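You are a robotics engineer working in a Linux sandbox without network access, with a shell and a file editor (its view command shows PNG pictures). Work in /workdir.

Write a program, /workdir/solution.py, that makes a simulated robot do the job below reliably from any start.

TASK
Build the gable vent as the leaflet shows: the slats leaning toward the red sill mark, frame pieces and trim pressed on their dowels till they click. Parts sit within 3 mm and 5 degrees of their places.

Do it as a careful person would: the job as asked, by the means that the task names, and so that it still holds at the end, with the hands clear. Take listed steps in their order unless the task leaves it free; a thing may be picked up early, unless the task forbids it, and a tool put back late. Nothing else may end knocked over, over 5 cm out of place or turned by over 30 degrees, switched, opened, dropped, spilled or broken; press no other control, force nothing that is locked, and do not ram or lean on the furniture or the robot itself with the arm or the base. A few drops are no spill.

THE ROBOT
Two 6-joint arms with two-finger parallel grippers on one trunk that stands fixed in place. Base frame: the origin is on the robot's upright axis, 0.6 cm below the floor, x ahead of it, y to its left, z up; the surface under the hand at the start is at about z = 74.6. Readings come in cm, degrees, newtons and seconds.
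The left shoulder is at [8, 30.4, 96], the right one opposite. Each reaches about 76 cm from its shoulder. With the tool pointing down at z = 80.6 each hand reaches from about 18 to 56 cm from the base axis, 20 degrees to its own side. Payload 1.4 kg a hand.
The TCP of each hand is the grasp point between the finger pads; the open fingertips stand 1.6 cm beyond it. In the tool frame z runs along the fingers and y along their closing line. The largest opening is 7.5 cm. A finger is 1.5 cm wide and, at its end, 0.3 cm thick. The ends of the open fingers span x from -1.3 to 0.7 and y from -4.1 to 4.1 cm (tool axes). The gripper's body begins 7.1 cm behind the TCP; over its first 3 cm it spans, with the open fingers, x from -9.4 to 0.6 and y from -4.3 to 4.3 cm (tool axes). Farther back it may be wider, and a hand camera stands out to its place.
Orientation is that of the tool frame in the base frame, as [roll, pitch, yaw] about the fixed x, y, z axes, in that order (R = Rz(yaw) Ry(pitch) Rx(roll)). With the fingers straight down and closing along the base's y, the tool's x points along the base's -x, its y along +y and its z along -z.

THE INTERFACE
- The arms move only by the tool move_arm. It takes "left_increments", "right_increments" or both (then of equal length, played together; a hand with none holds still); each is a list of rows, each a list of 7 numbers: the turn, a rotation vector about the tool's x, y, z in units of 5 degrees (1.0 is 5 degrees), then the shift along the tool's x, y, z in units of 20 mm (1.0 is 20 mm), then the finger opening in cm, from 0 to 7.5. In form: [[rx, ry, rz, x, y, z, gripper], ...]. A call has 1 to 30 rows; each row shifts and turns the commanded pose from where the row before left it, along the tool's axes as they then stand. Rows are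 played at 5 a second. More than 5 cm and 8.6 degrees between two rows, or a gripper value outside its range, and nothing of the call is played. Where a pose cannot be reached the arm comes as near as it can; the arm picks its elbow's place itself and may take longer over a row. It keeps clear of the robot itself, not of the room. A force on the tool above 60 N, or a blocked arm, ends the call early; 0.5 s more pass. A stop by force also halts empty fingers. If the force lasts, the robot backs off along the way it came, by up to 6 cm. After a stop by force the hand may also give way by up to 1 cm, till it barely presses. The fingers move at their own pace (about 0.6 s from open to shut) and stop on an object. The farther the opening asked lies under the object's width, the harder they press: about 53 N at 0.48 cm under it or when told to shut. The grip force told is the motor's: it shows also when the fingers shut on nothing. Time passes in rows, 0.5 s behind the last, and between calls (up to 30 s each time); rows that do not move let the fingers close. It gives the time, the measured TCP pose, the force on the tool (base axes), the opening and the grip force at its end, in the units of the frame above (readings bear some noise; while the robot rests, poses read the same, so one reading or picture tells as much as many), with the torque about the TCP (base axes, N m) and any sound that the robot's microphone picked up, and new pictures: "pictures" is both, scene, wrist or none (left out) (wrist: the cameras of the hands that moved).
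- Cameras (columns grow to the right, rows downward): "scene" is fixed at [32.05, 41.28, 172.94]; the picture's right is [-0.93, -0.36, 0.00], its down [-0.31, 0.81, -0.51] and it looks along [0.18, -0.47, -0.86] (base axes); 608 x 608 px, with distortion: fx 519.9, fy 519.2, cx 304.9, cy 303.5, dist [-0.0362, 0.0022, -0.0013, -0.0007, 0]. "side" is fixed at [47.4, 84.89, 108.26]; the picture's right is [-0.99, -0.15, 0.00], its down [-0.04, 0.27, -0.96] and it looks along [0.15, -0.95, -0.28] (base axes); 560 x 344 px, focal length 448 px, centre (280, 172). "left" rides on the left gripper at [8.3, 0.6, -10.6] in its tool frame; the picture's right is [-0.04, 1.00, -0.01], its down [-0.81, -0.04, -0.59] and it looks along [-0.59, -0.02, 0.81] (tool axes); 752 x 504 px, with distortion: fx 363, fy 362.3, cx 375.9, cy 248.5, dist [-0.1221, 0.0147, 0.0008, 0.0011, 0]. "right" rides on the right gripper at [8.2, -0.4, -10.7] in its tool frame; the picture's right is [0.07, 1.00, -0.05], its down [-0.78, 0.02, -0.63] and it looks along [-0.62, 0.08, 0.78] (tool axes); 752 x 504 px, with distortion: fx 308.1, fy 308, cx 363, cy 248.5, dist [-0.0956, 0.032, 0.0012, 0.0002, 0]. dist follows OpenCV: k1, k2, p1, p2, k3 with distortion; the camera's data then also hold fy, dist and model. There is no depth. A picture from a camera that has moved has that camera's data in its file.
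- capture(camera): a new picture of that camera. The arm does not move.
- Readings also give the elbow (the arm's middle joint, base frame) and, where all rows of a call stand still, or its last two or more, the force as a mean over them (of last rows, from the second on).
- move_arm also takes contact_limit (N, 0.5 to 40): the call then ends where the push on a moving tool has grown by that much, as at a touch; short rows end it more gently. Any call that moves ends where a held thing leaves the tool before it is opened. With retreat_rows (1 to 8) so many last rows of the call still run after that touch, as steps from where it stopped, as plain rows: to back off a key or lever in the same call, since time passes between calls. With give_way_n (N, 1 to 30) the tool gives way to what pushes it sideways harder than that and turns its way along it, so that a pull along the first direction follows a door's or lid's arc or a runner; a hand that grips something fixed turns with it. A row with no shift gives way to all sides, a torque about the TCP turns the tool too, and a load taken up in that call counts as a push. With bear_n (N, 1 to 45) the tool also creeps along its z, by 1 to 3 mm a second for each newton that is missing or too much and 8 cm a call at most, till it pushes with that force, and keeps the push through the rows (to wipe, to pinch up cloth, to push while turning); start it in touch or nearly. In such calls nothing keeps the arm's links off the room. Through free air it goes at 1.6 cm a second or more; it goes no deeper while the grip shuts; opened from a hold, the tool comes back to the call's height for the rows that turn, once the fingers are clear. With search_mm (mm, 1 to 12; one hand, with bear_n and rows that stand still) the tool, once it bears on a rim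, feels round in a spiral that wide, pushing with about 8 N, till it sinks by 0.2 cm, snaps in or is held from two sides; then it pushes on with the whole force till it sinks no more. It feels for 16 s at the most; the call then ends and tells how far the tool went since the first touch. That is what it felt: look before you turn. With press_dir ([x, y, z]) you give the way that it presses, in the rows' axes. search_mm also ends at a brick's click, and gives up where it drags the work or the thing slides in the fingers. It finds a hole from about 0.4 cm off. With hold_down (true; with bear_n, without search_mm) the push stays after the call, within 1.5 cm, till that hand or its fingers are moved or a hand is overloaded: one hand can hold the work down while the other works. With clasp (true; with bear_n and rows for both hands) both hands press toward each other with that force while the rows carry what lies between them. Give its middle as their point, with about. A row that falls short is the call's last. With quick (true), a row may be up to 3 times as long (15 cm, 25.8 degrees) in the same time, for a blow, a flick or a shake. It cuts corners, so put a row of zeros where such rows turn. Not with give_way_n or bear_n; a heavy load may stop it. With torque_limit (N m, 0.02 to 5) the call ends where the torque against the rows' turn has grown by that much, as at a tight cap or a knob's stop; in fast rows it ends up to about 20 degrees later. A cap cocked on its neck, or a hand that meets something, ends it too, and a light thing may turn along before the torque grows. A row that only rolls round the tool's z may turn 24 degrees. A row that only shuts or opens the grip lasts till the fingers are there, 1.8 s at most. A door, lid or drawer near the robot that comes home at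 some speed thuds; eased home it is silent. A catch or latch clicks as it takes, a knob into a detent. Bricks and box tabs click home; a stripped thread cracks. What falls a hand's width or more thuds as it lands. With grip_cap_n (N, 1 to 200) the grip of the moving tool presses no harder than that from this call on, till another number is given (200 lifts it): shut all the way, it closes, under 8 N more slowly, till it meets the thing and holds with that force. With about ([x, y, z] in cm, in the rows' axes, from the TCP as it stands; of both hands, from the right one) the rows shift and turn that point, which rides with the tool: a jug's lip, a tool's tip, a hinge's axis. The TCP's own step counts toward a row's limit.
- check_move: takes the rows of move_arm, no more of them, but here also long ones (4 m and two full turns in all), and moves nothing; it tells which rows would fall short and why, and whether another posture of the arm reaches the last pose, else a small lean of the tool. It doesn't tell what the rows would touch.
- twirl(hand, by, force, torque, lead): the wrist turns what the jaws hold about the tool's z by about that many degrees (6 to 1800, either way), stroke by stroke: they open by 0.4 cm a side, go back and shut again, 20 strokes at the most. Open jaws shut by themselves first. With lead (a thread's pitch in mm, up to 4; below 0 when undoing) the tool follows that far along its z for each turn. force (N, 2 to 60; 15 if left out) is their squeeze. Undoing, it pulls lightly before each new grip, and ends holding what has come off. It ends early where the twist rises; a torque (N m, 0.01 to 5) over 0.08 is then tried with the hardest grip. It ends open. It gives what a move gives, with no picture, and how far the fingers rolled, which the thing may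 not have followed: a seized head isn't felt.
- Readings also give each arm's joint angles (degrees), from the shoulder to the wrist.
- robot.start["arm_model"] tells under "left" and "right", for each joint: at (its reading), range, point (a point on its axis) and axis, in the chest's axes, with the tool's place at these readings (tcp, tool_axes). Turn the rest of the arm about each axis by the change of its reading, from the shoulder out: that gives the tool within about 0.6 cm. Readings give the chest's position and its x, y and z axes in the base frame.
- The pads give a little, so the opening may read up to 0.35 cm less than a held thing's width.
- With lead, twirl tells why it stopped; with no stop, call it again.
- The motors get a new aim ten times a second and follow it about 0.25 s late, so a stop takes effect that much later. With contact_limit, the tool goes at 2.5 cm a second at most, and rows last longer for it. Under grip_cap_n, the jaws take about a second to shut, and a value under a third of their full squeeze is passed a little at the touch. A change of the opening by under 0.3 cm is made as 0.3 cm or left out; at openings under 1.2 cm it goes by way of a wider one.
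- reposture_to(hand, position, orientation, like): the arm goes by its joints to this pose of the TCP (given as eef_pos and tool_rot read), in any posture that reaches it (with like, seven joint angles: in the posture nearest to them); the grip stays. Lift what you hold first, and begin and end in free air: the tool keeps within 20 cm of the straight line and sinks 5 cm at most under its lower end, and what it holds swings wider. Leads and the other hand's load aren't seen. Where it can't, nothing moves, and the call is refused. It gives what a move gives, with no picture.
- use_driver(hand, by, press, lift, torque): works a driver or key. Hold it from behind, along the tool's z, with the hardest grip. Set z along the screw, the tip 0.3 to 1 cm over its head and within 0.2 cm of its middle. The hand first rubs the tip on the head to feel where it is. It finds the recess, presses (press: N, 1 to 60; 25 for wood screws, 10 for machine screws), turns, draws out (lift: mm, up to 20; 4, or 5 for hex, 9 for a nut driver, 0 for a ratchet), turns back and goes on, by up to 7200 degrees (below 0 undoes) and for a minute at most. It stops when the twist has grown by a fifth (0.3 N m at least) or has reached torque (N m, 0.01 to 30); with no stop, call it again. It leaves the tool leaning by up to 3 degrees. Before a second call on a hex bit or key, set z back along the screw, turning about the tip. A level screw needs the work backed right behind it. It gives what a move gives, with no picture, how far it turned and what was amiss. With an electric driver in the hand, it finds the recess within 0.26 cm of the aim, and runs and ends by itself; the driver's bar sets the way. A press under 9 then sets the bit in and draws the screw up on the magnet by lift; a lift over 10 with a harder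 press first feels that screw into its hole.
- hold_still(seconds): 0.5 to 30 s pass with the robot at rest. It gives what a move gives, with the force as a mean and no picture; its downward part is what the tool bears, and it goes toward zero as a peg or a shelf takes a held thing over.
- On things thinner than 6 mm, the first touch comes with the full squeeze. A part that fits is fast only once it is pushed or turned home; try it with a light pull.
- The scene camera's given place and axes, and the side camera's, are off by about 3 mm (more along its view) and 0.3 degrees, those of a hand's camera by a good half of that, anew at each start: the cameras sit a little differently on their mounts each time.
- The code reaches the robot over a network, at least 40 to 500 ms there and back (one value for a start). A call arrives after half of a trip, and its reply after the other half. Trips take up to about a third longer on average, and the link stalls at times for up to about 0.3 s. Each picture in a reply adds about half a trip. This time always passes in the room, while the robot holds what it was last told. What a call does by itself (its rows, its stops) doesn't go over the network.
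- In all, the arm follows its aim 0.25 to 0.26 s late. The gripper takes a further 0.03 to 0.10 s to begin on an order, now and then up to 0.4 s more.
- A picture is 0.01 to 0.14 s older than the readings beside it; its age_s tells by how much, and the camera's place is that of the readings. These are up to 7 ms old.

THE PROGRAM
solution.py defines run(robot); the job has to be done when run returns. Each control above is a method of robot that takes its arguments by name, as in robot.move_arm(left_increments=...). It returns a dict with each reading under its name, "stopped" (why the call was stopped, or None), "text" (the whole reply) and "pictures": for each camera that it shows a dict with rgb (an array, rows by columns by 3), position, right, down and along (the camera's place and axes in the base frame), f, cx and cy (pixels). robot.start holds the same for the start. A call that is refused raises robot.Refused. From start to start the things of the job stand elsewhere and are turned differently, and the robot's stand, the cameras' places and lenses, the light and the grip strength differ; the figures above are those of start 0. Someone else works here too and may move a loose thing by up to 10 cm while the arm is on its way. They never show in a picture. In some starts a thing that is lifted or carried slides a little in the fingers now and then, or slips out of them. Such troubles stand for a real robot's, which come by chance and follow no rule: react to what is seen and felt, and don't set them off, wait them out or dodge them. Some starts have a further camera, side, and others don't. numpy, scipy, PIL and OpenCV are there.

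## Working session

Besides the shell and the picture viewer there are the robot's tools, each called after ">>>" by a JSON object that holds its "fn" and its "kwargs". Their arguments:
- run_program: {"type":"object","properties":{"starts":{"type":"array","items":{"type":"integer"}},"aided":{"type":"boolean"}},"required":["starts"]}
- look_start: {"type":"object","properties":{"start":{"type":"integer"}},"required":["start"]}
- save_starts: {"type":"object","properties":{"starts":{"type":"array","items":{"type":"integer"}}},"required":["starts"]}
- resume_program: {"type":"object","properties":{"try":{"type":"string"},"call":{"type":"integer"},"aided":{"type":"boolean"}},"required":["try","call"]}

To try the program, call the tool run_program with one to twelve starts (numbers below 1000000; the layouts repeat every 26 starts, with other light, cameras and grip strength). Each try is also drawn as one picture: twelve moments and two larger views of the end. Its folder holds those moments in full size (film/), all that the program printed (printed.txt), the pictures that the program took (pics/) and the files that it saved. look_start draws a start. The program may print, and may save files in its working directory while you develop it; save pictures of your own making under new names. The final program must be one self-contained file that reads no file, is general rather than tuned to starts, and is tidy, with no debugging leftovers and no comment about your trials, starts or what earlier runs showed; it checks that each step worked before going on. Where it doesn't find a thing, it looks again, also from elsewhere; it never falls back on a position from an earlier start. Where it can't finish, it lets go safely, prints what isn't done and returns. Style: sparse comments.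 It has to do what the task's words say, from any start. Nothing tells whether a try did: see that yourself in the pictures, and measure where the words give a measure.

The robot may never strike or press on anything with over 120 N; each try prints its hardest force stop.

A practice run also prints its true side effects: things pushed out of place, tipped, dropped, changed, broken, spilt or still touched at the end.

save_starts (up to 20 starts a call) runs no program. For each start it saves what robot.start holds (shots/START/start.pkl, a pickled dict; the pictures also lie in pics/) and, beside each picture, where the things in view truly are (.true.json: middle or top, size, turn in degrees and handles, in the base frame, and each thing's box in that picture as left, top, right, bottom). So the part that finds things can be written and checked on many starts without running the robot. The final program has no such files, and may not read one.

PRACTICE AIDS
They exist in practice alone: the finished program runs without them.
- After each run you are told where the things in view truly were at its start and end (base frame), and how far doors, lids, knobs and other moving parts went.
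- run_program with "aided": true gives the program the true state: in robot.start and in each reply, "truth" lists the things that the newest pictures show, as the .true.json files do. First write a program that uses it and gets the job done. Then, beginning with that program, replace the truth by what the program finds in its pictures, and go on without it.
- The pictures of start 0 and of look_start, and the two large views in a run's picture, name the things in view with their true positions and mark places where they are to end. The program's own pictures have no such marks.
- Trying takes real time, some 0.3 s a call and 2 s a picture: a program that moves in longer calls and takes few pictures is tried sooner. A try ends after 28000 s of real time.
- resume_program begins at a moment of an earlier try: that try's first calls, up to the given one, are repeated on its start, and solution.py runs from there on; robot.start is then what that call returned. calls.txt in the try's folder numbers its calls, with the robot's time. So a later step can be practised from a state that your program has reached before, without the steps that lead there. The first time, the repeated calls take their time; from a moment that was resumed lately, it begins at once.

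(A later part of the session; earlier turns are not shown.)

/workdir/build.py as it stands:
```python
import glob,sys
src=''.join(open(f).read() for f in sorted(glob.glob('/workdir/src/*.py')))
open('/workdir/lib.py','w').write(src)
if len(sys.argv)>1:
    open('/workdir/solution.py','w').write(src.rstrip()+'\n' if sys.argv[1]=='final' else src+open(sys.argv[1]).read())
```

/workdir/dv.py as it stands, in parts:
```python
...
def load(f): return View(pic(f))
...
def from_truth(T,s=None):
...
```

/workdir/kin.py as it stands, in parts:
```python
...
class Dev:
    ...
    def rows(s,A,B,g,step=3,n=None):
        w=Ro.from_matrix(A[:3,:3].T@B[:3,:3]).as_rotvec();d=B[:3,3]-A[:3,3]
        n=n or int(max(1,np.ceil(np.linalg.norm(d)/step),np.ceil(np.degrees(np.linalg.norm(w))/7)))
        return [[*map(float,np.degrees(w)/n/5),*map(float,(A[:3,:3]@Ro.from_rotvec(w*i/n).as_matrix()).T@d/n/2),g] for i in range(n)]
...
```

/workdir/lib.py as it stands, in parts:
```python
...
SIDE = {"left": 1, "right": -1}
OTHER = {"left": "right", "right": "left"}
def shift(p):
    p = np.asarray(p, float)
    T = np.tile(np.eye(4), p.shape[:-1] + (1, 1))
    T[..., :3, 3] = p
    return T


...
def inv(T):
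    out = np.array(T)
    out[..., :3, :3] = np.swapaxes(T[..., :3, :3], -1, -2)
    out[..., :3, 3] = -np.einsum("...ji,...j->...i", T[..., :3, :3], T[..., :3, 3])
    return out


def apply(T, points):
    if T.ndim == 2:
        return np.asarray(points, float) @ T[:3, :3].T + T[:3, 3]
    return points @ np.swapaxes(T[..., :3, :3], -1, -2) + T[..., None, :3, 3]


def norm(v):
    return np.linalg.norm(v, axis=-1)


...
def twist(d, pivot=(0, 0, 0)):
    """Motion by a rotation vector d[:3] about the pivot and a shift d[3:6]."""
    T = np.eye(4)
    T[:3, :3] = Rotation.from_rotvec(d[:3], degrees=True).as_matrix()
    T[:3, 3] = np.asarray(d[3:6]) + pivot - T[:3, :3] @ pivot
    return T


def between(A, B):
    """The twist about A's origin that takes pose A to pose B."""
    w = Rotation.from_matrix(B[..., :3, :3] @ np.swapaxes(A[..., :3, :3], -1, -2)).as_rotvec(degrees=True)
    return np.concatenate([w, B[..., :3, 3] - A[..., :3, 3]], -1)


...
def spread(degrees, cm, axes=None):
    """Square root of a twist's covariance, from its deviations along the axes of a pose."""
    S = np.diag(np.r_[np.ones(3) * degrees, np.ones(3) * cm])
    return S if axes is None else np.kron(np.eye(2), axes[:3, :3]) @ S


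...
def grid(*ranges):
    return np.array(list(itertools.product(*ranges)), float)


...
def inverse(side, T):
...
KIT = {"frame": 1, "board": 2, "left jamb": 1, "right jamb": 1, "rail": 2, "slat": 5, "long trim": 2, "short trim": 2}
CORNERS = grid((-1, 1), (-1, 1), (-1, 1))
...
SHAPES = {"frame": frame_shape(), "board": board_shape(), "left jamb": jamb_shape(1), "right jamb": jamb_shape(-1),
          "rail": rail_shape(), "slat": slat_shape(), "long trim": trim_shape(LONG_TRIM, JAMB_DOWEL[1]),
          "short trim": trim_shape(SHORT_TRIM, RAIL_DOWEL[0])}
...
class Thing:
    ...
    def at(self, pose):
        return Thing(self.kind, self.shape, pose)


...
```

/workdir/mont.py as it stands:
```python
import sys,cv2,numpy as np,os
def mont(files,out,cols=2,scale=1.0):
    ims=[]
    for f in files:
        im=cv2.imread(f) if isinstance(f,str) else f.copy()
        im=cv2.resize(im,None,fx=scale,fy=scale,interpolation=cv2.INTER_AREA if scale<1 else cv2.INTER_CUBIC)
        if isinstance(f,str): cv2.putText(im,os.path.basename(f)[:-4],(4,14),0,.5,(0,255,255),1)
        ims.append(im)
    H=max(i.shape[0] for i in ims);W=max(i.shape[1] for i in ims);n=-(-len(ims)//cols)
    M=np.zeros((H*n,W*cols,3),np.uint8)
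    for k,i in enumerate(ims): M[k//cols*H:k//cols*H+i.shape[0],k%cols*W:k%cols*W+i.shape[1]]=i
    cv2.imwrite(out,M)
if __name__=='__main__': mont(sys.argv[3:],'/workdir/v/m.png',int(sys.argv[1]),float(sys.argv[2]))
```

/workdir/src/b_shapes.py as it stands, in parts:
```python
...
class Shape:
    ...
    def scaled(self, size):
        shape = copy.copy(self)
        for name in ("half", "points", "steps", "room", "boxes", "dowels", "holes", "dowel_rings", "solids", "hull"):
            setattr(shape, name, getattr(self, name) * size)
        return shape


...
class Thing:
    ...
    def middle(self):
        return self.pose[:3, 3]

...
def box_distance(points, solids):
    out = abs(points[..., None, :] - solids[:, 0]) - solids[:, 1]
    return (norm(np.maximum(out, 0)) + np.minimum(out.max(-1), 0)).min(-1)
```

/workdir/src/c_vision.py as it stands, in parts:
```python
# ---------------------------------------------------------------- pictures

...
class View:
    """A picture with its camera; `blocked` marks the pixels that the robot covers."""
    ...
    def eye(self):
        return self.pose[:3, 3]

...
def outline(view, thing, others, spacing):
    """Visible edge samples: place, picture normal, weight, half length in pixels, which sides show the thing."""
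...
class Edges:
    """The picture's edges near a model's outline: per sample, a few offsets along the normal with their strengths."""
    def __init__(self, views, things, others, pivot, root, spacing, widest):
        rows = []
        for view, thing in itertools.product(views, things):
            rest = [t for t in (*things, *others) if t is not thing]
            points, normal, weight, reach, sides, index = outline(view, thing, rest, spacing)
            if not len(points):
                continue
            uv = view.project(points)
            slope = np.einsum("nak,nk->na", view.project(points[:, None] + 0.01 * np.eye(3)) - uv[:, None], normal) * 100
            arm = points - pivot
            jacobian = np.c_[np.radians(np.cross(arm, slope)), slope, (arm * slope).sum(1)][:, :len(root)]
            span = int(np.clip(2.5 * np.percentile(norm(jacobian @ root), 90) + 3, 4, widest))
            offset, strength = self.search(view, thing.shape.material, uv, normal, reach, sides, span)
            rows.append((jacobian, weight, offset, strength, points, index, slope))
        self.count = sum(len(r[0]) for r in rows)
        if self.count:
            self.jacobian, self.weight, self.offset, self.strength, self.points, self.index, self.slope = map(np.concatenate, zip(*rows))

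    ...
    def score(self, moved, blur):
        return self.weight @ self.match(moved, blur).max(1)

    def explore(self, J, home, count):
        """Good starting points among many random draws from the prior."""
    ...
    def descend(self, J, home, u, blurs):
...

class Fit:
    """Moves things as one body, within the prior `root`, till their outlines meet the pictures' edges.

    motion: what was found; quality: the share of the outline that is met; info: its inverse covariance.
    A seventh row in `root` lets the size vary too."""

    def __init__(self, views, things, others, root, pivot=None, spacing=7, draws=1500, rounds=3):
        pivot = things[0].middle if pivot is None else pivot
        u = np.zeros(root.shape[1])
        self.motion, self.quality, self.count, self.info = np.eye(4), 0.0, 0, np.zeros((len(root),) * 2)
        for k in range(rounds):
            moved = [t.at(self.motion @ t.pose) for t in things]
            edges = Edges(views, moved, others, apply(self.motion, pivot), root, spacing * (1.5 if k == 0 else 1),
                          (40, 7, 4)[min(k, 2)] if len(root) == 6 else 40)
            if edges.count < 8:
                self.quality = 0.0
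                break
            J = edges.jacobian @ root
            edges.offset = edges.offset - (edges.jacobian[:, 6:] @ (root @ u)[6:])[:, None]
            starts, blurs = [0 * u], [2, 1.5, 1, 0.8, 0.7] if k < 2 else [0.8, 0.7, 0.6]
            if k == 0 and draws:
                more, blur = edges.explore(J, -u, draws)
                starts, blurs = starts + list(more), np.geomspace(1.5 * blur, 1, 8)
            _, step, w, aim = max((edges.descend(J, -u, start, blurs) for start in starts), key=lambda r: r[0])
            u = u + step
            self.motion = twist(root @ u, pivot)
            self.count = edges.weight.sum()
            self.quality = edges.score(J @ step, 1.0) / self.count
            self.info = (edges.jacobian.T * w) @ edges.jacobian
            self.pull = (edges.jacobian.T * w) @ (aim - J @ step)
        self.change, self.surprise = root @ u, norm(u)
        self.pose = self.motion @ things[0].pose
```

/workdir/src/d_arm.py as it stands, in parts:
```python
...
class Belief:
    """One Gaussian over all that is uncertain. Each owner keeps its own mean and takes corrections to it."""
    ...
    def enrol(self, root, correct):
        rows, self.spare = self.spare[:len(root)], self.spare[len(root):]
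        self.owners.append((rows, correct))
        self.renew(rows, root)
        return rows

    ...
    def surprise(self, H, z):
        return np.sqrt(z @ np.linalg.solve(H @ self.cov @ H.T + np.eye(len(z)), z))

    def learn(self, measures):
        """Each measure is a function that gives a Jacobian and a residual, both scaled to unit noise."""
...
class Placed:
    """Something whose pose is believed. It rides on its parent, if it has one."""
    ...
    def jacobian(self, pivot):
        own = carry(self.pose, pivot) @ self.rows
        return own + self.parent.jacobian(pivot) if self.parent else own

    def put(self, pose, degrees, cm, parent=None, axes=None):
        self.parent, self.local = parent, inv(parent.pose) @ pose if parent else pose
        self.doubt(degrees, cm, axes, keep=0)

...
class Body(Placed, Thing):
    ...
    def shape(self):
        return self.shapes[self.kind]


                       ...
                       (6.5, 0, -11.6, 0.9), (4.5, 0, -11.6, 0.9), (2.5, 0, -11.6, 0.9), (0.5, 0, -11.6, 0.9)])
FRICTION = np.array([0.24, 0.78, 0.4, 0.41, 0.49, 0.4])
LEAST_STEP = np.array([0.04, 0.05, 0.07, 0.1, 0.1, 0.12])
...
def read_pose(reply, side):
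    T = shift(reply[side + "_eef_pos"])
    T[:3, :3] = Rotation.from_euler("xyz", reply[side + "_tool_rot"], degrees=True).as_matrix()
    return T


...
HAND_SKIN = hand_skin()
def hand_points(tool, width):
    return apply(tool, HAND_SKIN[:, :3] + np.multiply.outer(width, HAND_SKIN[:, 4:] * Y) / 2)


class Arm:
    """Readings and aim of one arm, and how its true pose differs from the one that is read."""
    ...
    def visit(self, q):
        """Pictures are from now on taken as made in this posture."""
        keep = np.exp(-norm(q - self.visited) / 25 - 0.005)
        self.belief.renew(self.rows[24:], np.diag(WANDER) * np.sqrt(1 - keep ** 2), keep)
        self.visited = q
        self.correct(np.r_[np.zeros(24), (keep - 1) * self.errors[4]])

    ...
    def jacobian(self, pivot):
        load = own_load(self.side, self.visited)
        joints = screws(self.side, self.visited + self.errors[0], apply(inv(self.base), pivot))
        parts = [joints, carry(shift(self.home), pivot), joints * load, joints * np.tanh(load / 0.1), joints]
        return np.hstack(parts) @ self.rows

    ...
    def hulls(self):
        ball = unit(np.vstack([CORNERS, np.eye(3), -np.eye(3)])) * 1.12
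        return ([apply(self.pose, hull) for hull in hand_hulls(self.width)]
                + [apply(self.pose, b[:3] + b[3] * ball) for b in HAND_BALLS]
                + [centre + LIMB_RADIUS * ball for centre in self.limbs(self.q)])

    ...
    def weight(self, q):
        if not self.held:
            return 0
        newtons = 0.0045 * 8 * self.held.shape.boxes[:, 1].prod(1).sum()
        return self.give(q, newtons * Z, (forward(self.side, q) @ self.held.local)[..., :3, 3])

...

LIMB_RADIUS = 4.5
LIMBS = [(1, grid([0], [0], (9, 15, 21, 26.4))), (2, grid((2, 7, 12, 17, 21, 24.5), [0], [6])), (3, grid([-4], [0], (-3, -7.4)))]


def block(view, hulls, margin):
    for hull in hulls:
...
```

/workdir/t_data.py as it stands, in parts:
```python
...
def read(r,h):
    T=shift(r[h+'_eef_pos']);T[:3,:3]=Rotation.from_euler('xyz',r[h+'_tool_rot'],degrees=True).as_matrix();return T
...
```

View /workdir/v/m.png

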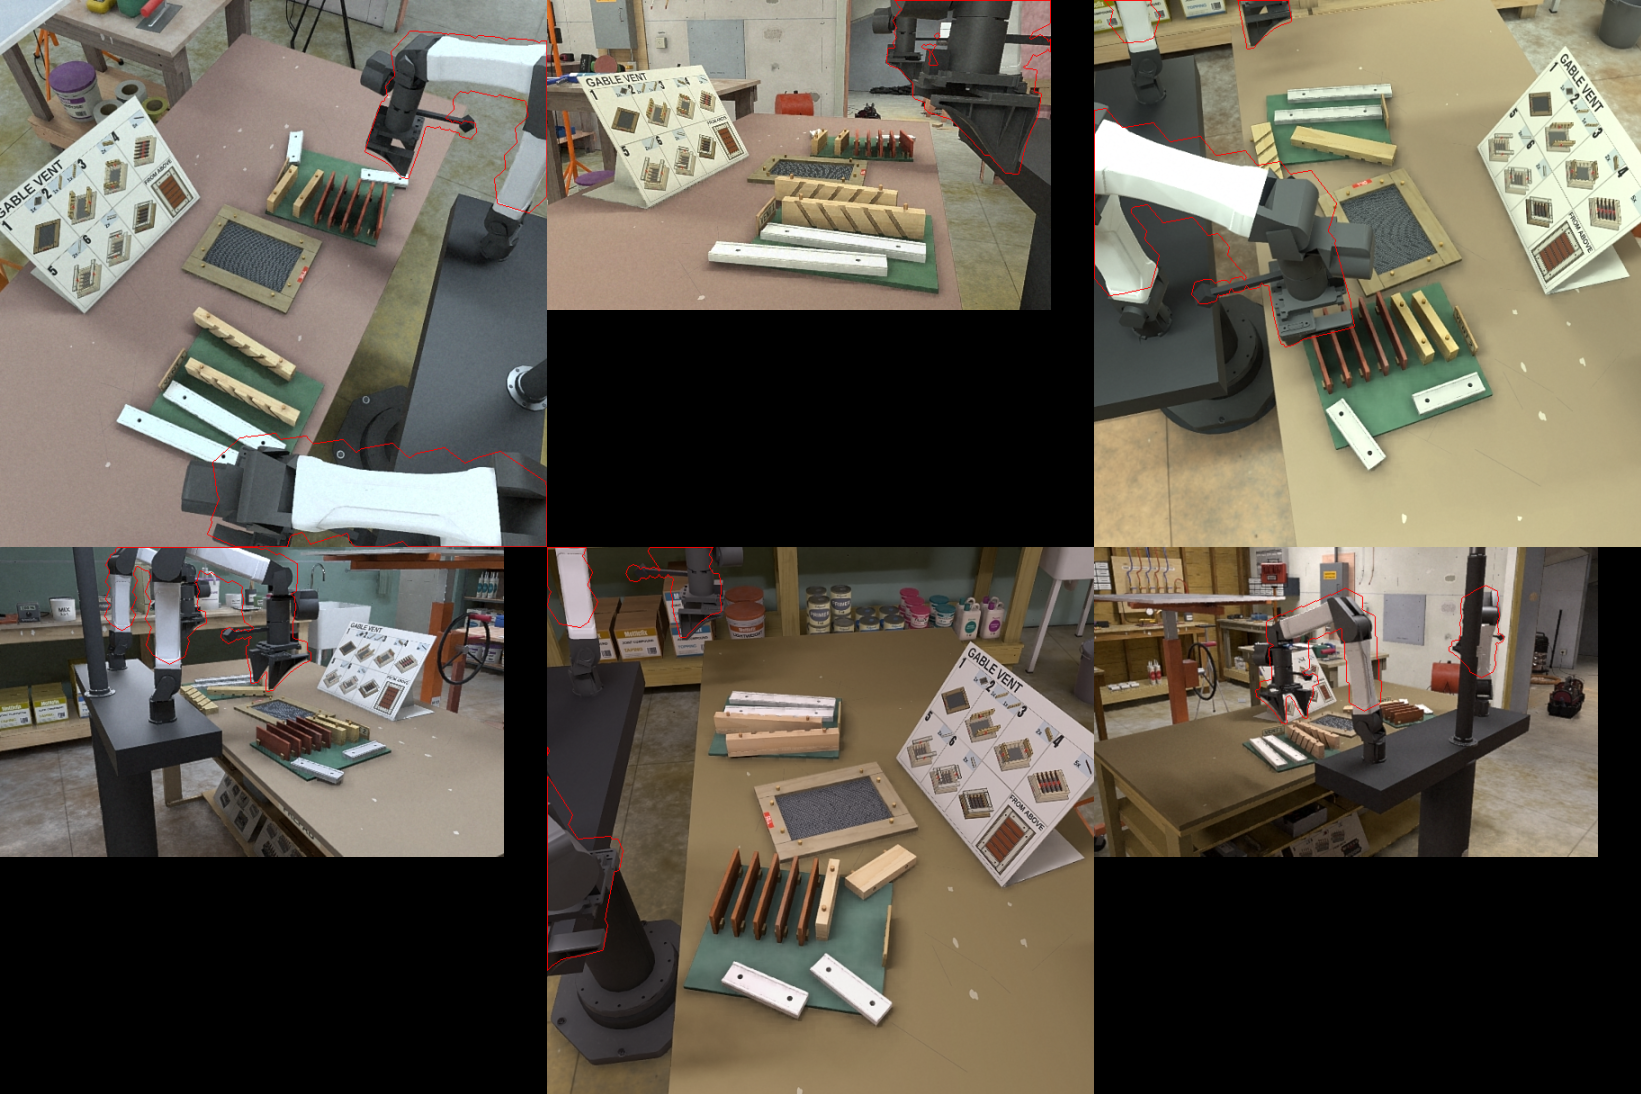

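```bash
cd /workdir && python3 - <<'EOF'
s=open('src/d_arm.py').read()
s=s.replace('''LIMB_RADIUS = 4.5
LIMBS = [(1, grid([0], [0], (9, 15, 21, 26.4))), (2, grid((2, 7, 12, 17, 21, 24.5), [0], [6])), (3, grid([-4], [0], (-3, -7.4)))]


''','')
s=s.replace('''FRICTION = ''','''LIMBS = [(1, grid([0], [0], (9, 15, 21, 26.4))), (2, grid((2, 7, 12, 17, 21, 24.5), [0], [6])),
         (3, np.array([(0, 0, -5), (5, 0, -7.4)]))]
LIMB_RADIUS = 4.5
FRICTION = ''')
open('src/d_arm.py','w').write(s)
EOF
cat > src/e_world.py <<'EOF'
# ---------------------------------------------------------------- the work table as it is believed to be

PLATFORM = np.array([[(0, 0, 82.5), (14, 45, 6.5)]])
SIGHTING_FLOOR = np.diag([0.05, 0.05, 0.05, 0.012, 0.012, 0.012, 0.001]) ** 2


class Sighting:
    """What one picture tells about one body's pose relative to the camera."""

    def __init__(self, world, view, body, fit):
        self.world, self.view, self.body, self.size = world, view, body, world.size
        self.quality, self.count, self.relative = fit.quality, fit.count, inv(view.pose) @ fit.pose
        axes = np.eye(7)
        axes[:6, :6] = spread(1, 1, fit.pose)
        trust = min(2.0, 60 / fit.count)
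        info, pull = trust * axes.T @ fit.info @ axes, trust * axes.T @ fit.pull
        soften = np.linalg.inv(np.eye(7) + info @ SIGHTING_FLOOR)
        values, vectors = np.linalg.eigh(soften @ info)
        values = np.sqrt(np.maximum(values, 1e-6))
        self.scale, self.residual = (vectors * values).T, vectors.T @ soften @ pull / values

    def __call__(self):
        camera, pose = self.view.camera, self.body.pose
        J = spread(1, 1, pose).T @ (self.body.jacobian(pose[:3, 3]) - camera.jacobian(pose[:3, 3]))
        off = np.r_[between(np.eye(4), inv(pose) @ camera.pose @ self.relative), self.size - self.world.size]
        return self.scale @ np.vstack([J, self.world.rows[0]]), self.residual + self.scale @ off


class World:
    def __init__(self, start):
        self.belief, self.size, self.table, self.shapes = Belief(), 1.02, 74.3, {}
        self.rows = self.belief.enrol(np.diag([0.04, 1.0]), self.correct)
        self.correct(np.zeros(2))
        self.arms = {side: Arm(self.belief, side, start) for side in SIDE}
        self.overhead = Placed(self.belief)
        self.overhead.put(View(start["pictures"]["scene"]).pose, 0.3, (0.3, 0.3, 0.6))
        self.bodies = [Body(self.belief, kind, self.shapes) for kind, count in KIT.items() for _ in range(count)]
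        self.frame, self.boards, self.parts = self.bodies[0], self.bodies[1:3], self.bodies[3:]

    def correct(self, step):
        self.size, self.table = self.size + step[0], self.table + step[1]
        self.shapes.update({kind: shape.scaled(self.size) for kind, shape in SHAPES.items()})

    def known(self, *but):
        return [body for body in self.bodies if body.local is not None and body not in but]

    def other(self, arm):
        return self.arms[OTHER[arm.side]]

    def seat_pose(self, seat):
        return self.frame.pose @ seat.local(self.size)

    def lay_flat(self, body):
        """Takes in that a body lies on the table."""
        def measure():
            J, up = body.jacobian(body.middle), body.pose[:3, 2]
            half = body.shape.half[2]
            H = np.array([J[0], J[1], J[5] - self.rows[1] - half * self.rows[0]])
            z = np.array([np.degrees(up[1]), -np.degrees(up[0]), self.table + half - body.middle[2]])
            return H / 0.02, z / 0.02
        self.belief.learn([measure])

    def view(self, name, picture):
        view = View(picture)
        view.arm = self.arms.get(name)
        view.camera = view.arm.camera if view.arm else self.overhead
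        view.pose, view.q = view.camera.pose, view.arm and view.arm.q
        for arm in self.arms.values():
            block(view, arm.hulls(), 5 if arm is view.arm else 2)
        return view

    def looseness(self, body, anchor):
        root = self.belief.root(body.jacobian(body.middle) - anchor.jacobian(body.middle))
        return np.radians(np.linalg.norm(root[:3])) * 3 + np.linalg.norm(root[3:])

    def study(self, view):
        """Matches the bodies to a picture, group by rigid group, and corrects the belief by what is met."""
        if view.arm:
            view.arm.visit(view.q)
        view.pose, view.met = view.camera.pose, {}
        still = {body: body.at(body.pose) for body in self.known()}
        shown = {body: outline(view, thing, [t for t in still.values() if t is not thing], 7)[2].sum()
                 for body, thing in still.items()}
        waiting = sorted((body for body in still if shown[body] >= 12), key=shown.get, reverse=True)
        while waiting:
            groups = [[b for b in waiting if self.looseness(b, anchor) < 0.3] for anchor in waiting[:4]]
            group = max(groups, key=lambda bodies: sum(map(shown.get, bodies)))
            waiting = [body for body in waiting if body not in group]
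            sightings = self.sight(view, group)
            if sightings:
                self.belief.learn(sightings)
            view.pose = view.camera.pose
        return view

    def sight(self, view, group):
        pivot = np.mean([body.middle for body in group], 0)
        root = self.belief.root(group[0].jacobian(pivot) - view.camera.jacobian(pivot))
        things, others = [b.at(b.pose) for b in group], [b.at(b.pose) for b in self.known(*group)]
        for widen in (1.3, 4):
            whole = Fit([view], things, others, np.hstack([root, spread(0.1, 0.04)]) * widen, pivot,
                        draws=int(np.clip(1500 * np.linalg.norm(root[:3]) * widen, 300, 9000)))
            if whole.quality > 0.36:
                break
        else:
            view.met.update({body: (whole.quality, whole.count / len(group)) for body in group})
            return []
        things, sightings = [t.at(whole.motion @ t.pose) for t in things], []
        for body, thing in zip(group, things):
            fit = Fit([view], [thing], things + others, spread(0.4, 0.08), draws=0, rounds=1, fine=True)
            view.met[body] = fit.quality, fit.count
            if fit.quality > 0.33 and fit.count >= 12:
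                sighting = Sighting(self, view, body, fit)
                if self.belief.surprise(*sighting()) < 9:
                    sightings.append(sighting)
        return sightings

    def clearance(self, points, radii, things):
        """For each cloud of balls, the least gap to the table, the robot's platform and the things; 3 cm at most."""
        radii = np.broadcast_to(radii, points.shape[:-1])
        gaps = np.minimum(points[..., 2] - self.table - radii, 3)
        close = points[..., 0] < 22
        gaps[close] = np.minimum(gaps[close], box_distance(points[close], PLATFORM) - radii[close] - 1.5)
        low, high = (points - radii[..., None]).min(-2) - 3, (points + radii[..., None]).max(-2) + 3
        for thing in things:
            pose, solids = thing.pose, thing.shape.solids
            corners = apply(pose, (solids[:, None, 0] + CORNERS * solids[:, None, 1]).reshape(-1, 3))
            clouds = np.flatnonzero(((low < corners.max(0)) & (high > corners.min(0))).all(-1))
            i, j = np.nonzero(points[clouds, :, 2] - radii[clouds] < corners[:, 2].max() + 3)
            i = clouds[i]
            local = apply(inv(pose), points[i, j])
            near = (abs(local) - (abs(solids[:, 0]) + solids[:, 1]).max(0)).max(1) - radii[i, j] < gaps.min(-1)[i]
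            i, j = i[near], j[near]
            gaps[i, j] = np.minimum(gaps[i, j], box_distance(local[near], solids) - radii[i, j])
        return gaps.min(-1)

    def hand_clearance(self, tools, width, things):
        return self.clearance(hand_points(tools, width), HAND_SKIN[:, 3], things)


EOF
python3 - <<'EOF'
s=open('/workdir/src/c_vision.py').read()
a=s.index('class Fit:')
s=s[:a]+'''class Fit:
    """Moves things as one body, within the prior `root`, till their outlines meet the pictures' edges.

    quality is the share of the outline that is met; info and pull are the normal equations for a further twist
    and change of size."""

    def __init__(self, views, things, others, root, pivot=None, spacing=7, draws=1500, rounds=3, fine=False):
        pivot = things[0].middle if pivot is None else pivot
        others = [t for t in others if t not in things]
        u = np.zeros(root.shape[1])
        self.motion, self.quality, self.count = np.eye(4), 0.0, 0
        for k in range(fine, fine + rounds):
            moved = [t.at(self.motion @ t.pose) for t in things]
            edges = Edges(views, moved, others, apply(self.motion, pivot), root, spacing * (1 if k else 1.5),
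                          (40, 7, 4)[min(k, 2)])
            if edges.count < 8:
                self.quality = 0.0
                break
            J = edges.jacobian[:, :len(root)] @ root
            starts, blurs = [0 * u], [2, 1.5, 1, 0.8, 0.7] if k < 2 else [0.8, 0.7, 0.6]
            if k == 0 and draws:
                more, blur = edges.explore(J, -u, draws)
                starts, blurs = starts + list(more), np.geomspace(1.5 * blur, 1, 8)
            _, step, w, aim = max((edges.descend(J, -u, start, blurs) for start in starts), key=lambda r: r[0])
            u = u + step
            self.motion = twist(root @ u, pivot)
            self.count = edges.weight.sum()
            self.quality = edges.score(J @ step, 1.0) / self.count
            self.info, self.pull = (edges.jacobian.T * w) @ edges.jacobian, (edges.jacobian.T * w) @ (aim - J @ step)
        self.change = root @ u
        self.pose = self.motion @ things[0].pose


'''
s=s.replace("(arm * slope).sum(1)][:, :len(root)]","(arm * slope).sum(1)]").replace("norm(jacobian @ root), 90)","norm(jacobian[:, :len(root)] @ root), 90)")
open('/workdir/src/c_vision.py','w').write(s)
EOF
python3 build.py && cat > t1.py <<'EOF'
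from dv import *
def replay(s):
    L=pickle.load(open(f'runs/009_start{s}/data.pkl','rb'))
    n=[i for i,l in enumerate(L) if l[0]=='scene'][-1]
    st=dict(L[0][2]);st['pictures']={c:p for c,p,r,t in L[:n]};w=World(st)
    T,sc=from_truth(list({(t['name'],tuple(t['centre'])):t for l in L[:2] for t in l[3]}.values()));tru={}
    for t in T:
        if t.tilt: continue
        b=[b for b in w.bodies if b.kind==t.kind and b.local is None][0];b.put(t.pose,.5,.06);tru[b]=t.pose
    for b in [w.frame]+w.boards:
        if b.local is not None: w.lay_flat(b)
    for c,p,r,_ in L[n:]:
        for h,a in w.arms.items(): a.q=inverse(h,read_pose(r,h));a.visit(a.q)
        t0=time.time();v=w.view(c,p);p0=v.pose;w.study(v);A=shift((0,0,14))
        print(c[0],between(p0@A,v.pose@A),round(time.time()-t0,2),' '.join(f'{b.kind[:2]}{q*100:.0f}/{n:.0f}' for b,(q,n) in v.met.items()))
    print(w.size,sc,w.table,[a.errors[0] for a in w.arms.values()])
for s in (0,5): replay(s)
EOF
python3 t1.py
```

```text
s [ 0.02  0.3  -0.03 -0.04  0.02 -0.26] 0.19 bo62/97 le71/95 lo81/84 ri73/78 lo85/77 bo52/89 sh77/33 sl66/29 sl76/29 sl74/29 sl57/29 sl72/29 ra83/29 ra82/29 fr72/147
l [-0.63 -4.93  3.79 -0.13  0.57  0.77] 0.12 lo87/145 lo90/83 bo51/58 le83/88 fr0/0
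l [ 0.07 -0.33  0.05 -0.08  0.1   0.09] 0.13 le86/231 lo89/197 ri81/126 lo94/126 bo74/117 fr72/71
l [ 0.2  -0.17 -0.06 -0.13  0.04 -0.12] 0.18 fr77/259 bo72/105 sl82/47 sl84/46 sl78/47 sl79/44 sl76/32 ra72/37 sh46/23
l [-0.02  0.04 -0.27 -0.08 -0.08  0.05] 0.2 bo82/162 ri75/126 le77/123 fr75/123 lo86/71 bo72/59 lo77/56 ra69/42 ra84/34 sl82/26 sl76/22
l [-0.09 -0.06 -0.19 -0.19 -0.08 -0.05] 0.14 ri83/178 bo62/134 fr70/127 le85/90 lo88/47 lo80/45
r [ 1.66  0.55 -0.94  0.05 -0.26  0.64] 0.13 fr75/265 bo75/41 ra82/18
r [ 0.45 -0.13  0.06 -0.1   0.45  0.11] 0.19 fr78/198 bo66/108 ra88/78 ra83/74 sl83/39 sl81/42 sl75/38 sl80/38 sl82/35
r [-0.06  0.3  -0.28 -0.15 -0.19 -0.1 ] 0.2 fr77/116 bo65/115 bo61/113 ri84/94 le74/87 sl82/80 sl85/78 lo85/51 sh80/47 sl87/40 sl88/19 lo96/16 ra56/14
r [-0.15 -0.41  0.1  -0.01 -0.02 -0.02] 0.19 fr78/210 bo69/113 sl87/95 sl86/86 sl85/82 sh78/77 sl75/70 ri81/53 sl90/37 bo44/36 ra78/29 ra58/22
r [ 0.24  0.02 -0.23  0.03 -0.01  0.  ] 0.15 bo65/140 fr79/105 sh87/90 sl83/76 sl80/74 sl82/74 ra85/71 sl77/57 ra92/30 sl66/27
l [ 0.01 -0.04  0.3   0.12  0.18 -0.05] 0.09 fr75/164 bo75/40 sl75/27 ra69/18 sh39/16
l [-0.01 -0.   -0.    0.    0.01 -0.01] 0.09 fr76/164 bo73/53 ra66/29 sl66/16 sl86/16
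l [ 0.    0.    0.01  0.   -0.   -0.  ] 0.1 fr77/159 bo70/55 sl80/26 sl75/25 ra63/23 sl68/23
0.9964432221957642 1.0 74.5575356005595 [array([ 0.05,  0.09, -0.22, -3.06, -0.7 ,  3.63]), array([-0.22, -0.15,  0.09,  1.14,  1.83, -0.48])]
s [ 0.19 -0.13  0.14 -0.23 -0.2   0.63] 0.18 bo61/109 sh78/65 sh82/64 sl81/45 sl82/45 sl83/45 sl84/45 sl82/45 ra86/43 bo48/80 le83/63 lo84/53 ri70/44 lo72/37 fr81/165
l [ 3.87  1.67 -0.42  0.28  0.23 -0.5 ] 0.23 fr69/167 le88/105 ri85/135 bo78/95 lo85/100 lo83/66
l [-0.46  0.04  0.13  0.04 -0.24  0.03] 0.08 lo82/166 bo77/152 lo92/141 ri85/80
l [ 0.42  0.02 -0.39  0.08 -0.08 -0.17] 0.12 le81/199 bo65/117 lo87/92 ri85/77 fr77/74 lo77/63
l [ 0.43  0.19  0.05 -0.23  0.13 -0.12] 0.19 fr77/271 bo44/78 bo66/66 ra80/56 le86/42 sl78/38 sl64/33 sl70/19 ri75/9
l [ 0.04  0.22 -0.27 -0.29 -0.07 -0.07] 0.17 fr78/204 le81/119 bo69/109 ri77/61 lo90/26 lo91/19
r [ 0.93 -2.31  0.92  0.16 -0.08  0.63] 0.17 fr67/326 bo12/66 ra85/43 sl83/30 sl79/34
r [ 0.03 -0.08  0.27  0.02  0.24  0.04] 0.19 bo37/215 fr83/141 sl80/113 sl77/110 sl80/101 ra80/81 sl71/58 sl77/54 sh78/47 sh60/24
r [-0.   -0.28  0.14 -0.09  0.01 -0.09] 0.18 bo43/133 fr70/71 sl80/65 le76/66 sl76/60 ra76/58 sl82/56 sl89/56 sl88/54 sh86/53 bo38/53 ri66/22
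r [-0.15 -0.19 -0.11 -0.05  0.    0.04] 0.17 fr74/284 le81/93 ri71/80 lo76/58 bo27/34 lo83/31
r [ 0.1  -0.06 -0.09  0.02 -0.12  0.01] 0.17 bo67/133 sh78/109 fr68/93 sh92/91 ra74/89 sl89/58 sl86/55 sl87/52 sl84/47 sl80/40
1.0280295159552733 1.032142857142857 74.64107715813466 [array([-0.18, -0.08, -0.12,  3.6 ,  1.93, -1.49]), array([-0.06, -0.08, -0.06, -1.11,  0.87,  1.26])]
```

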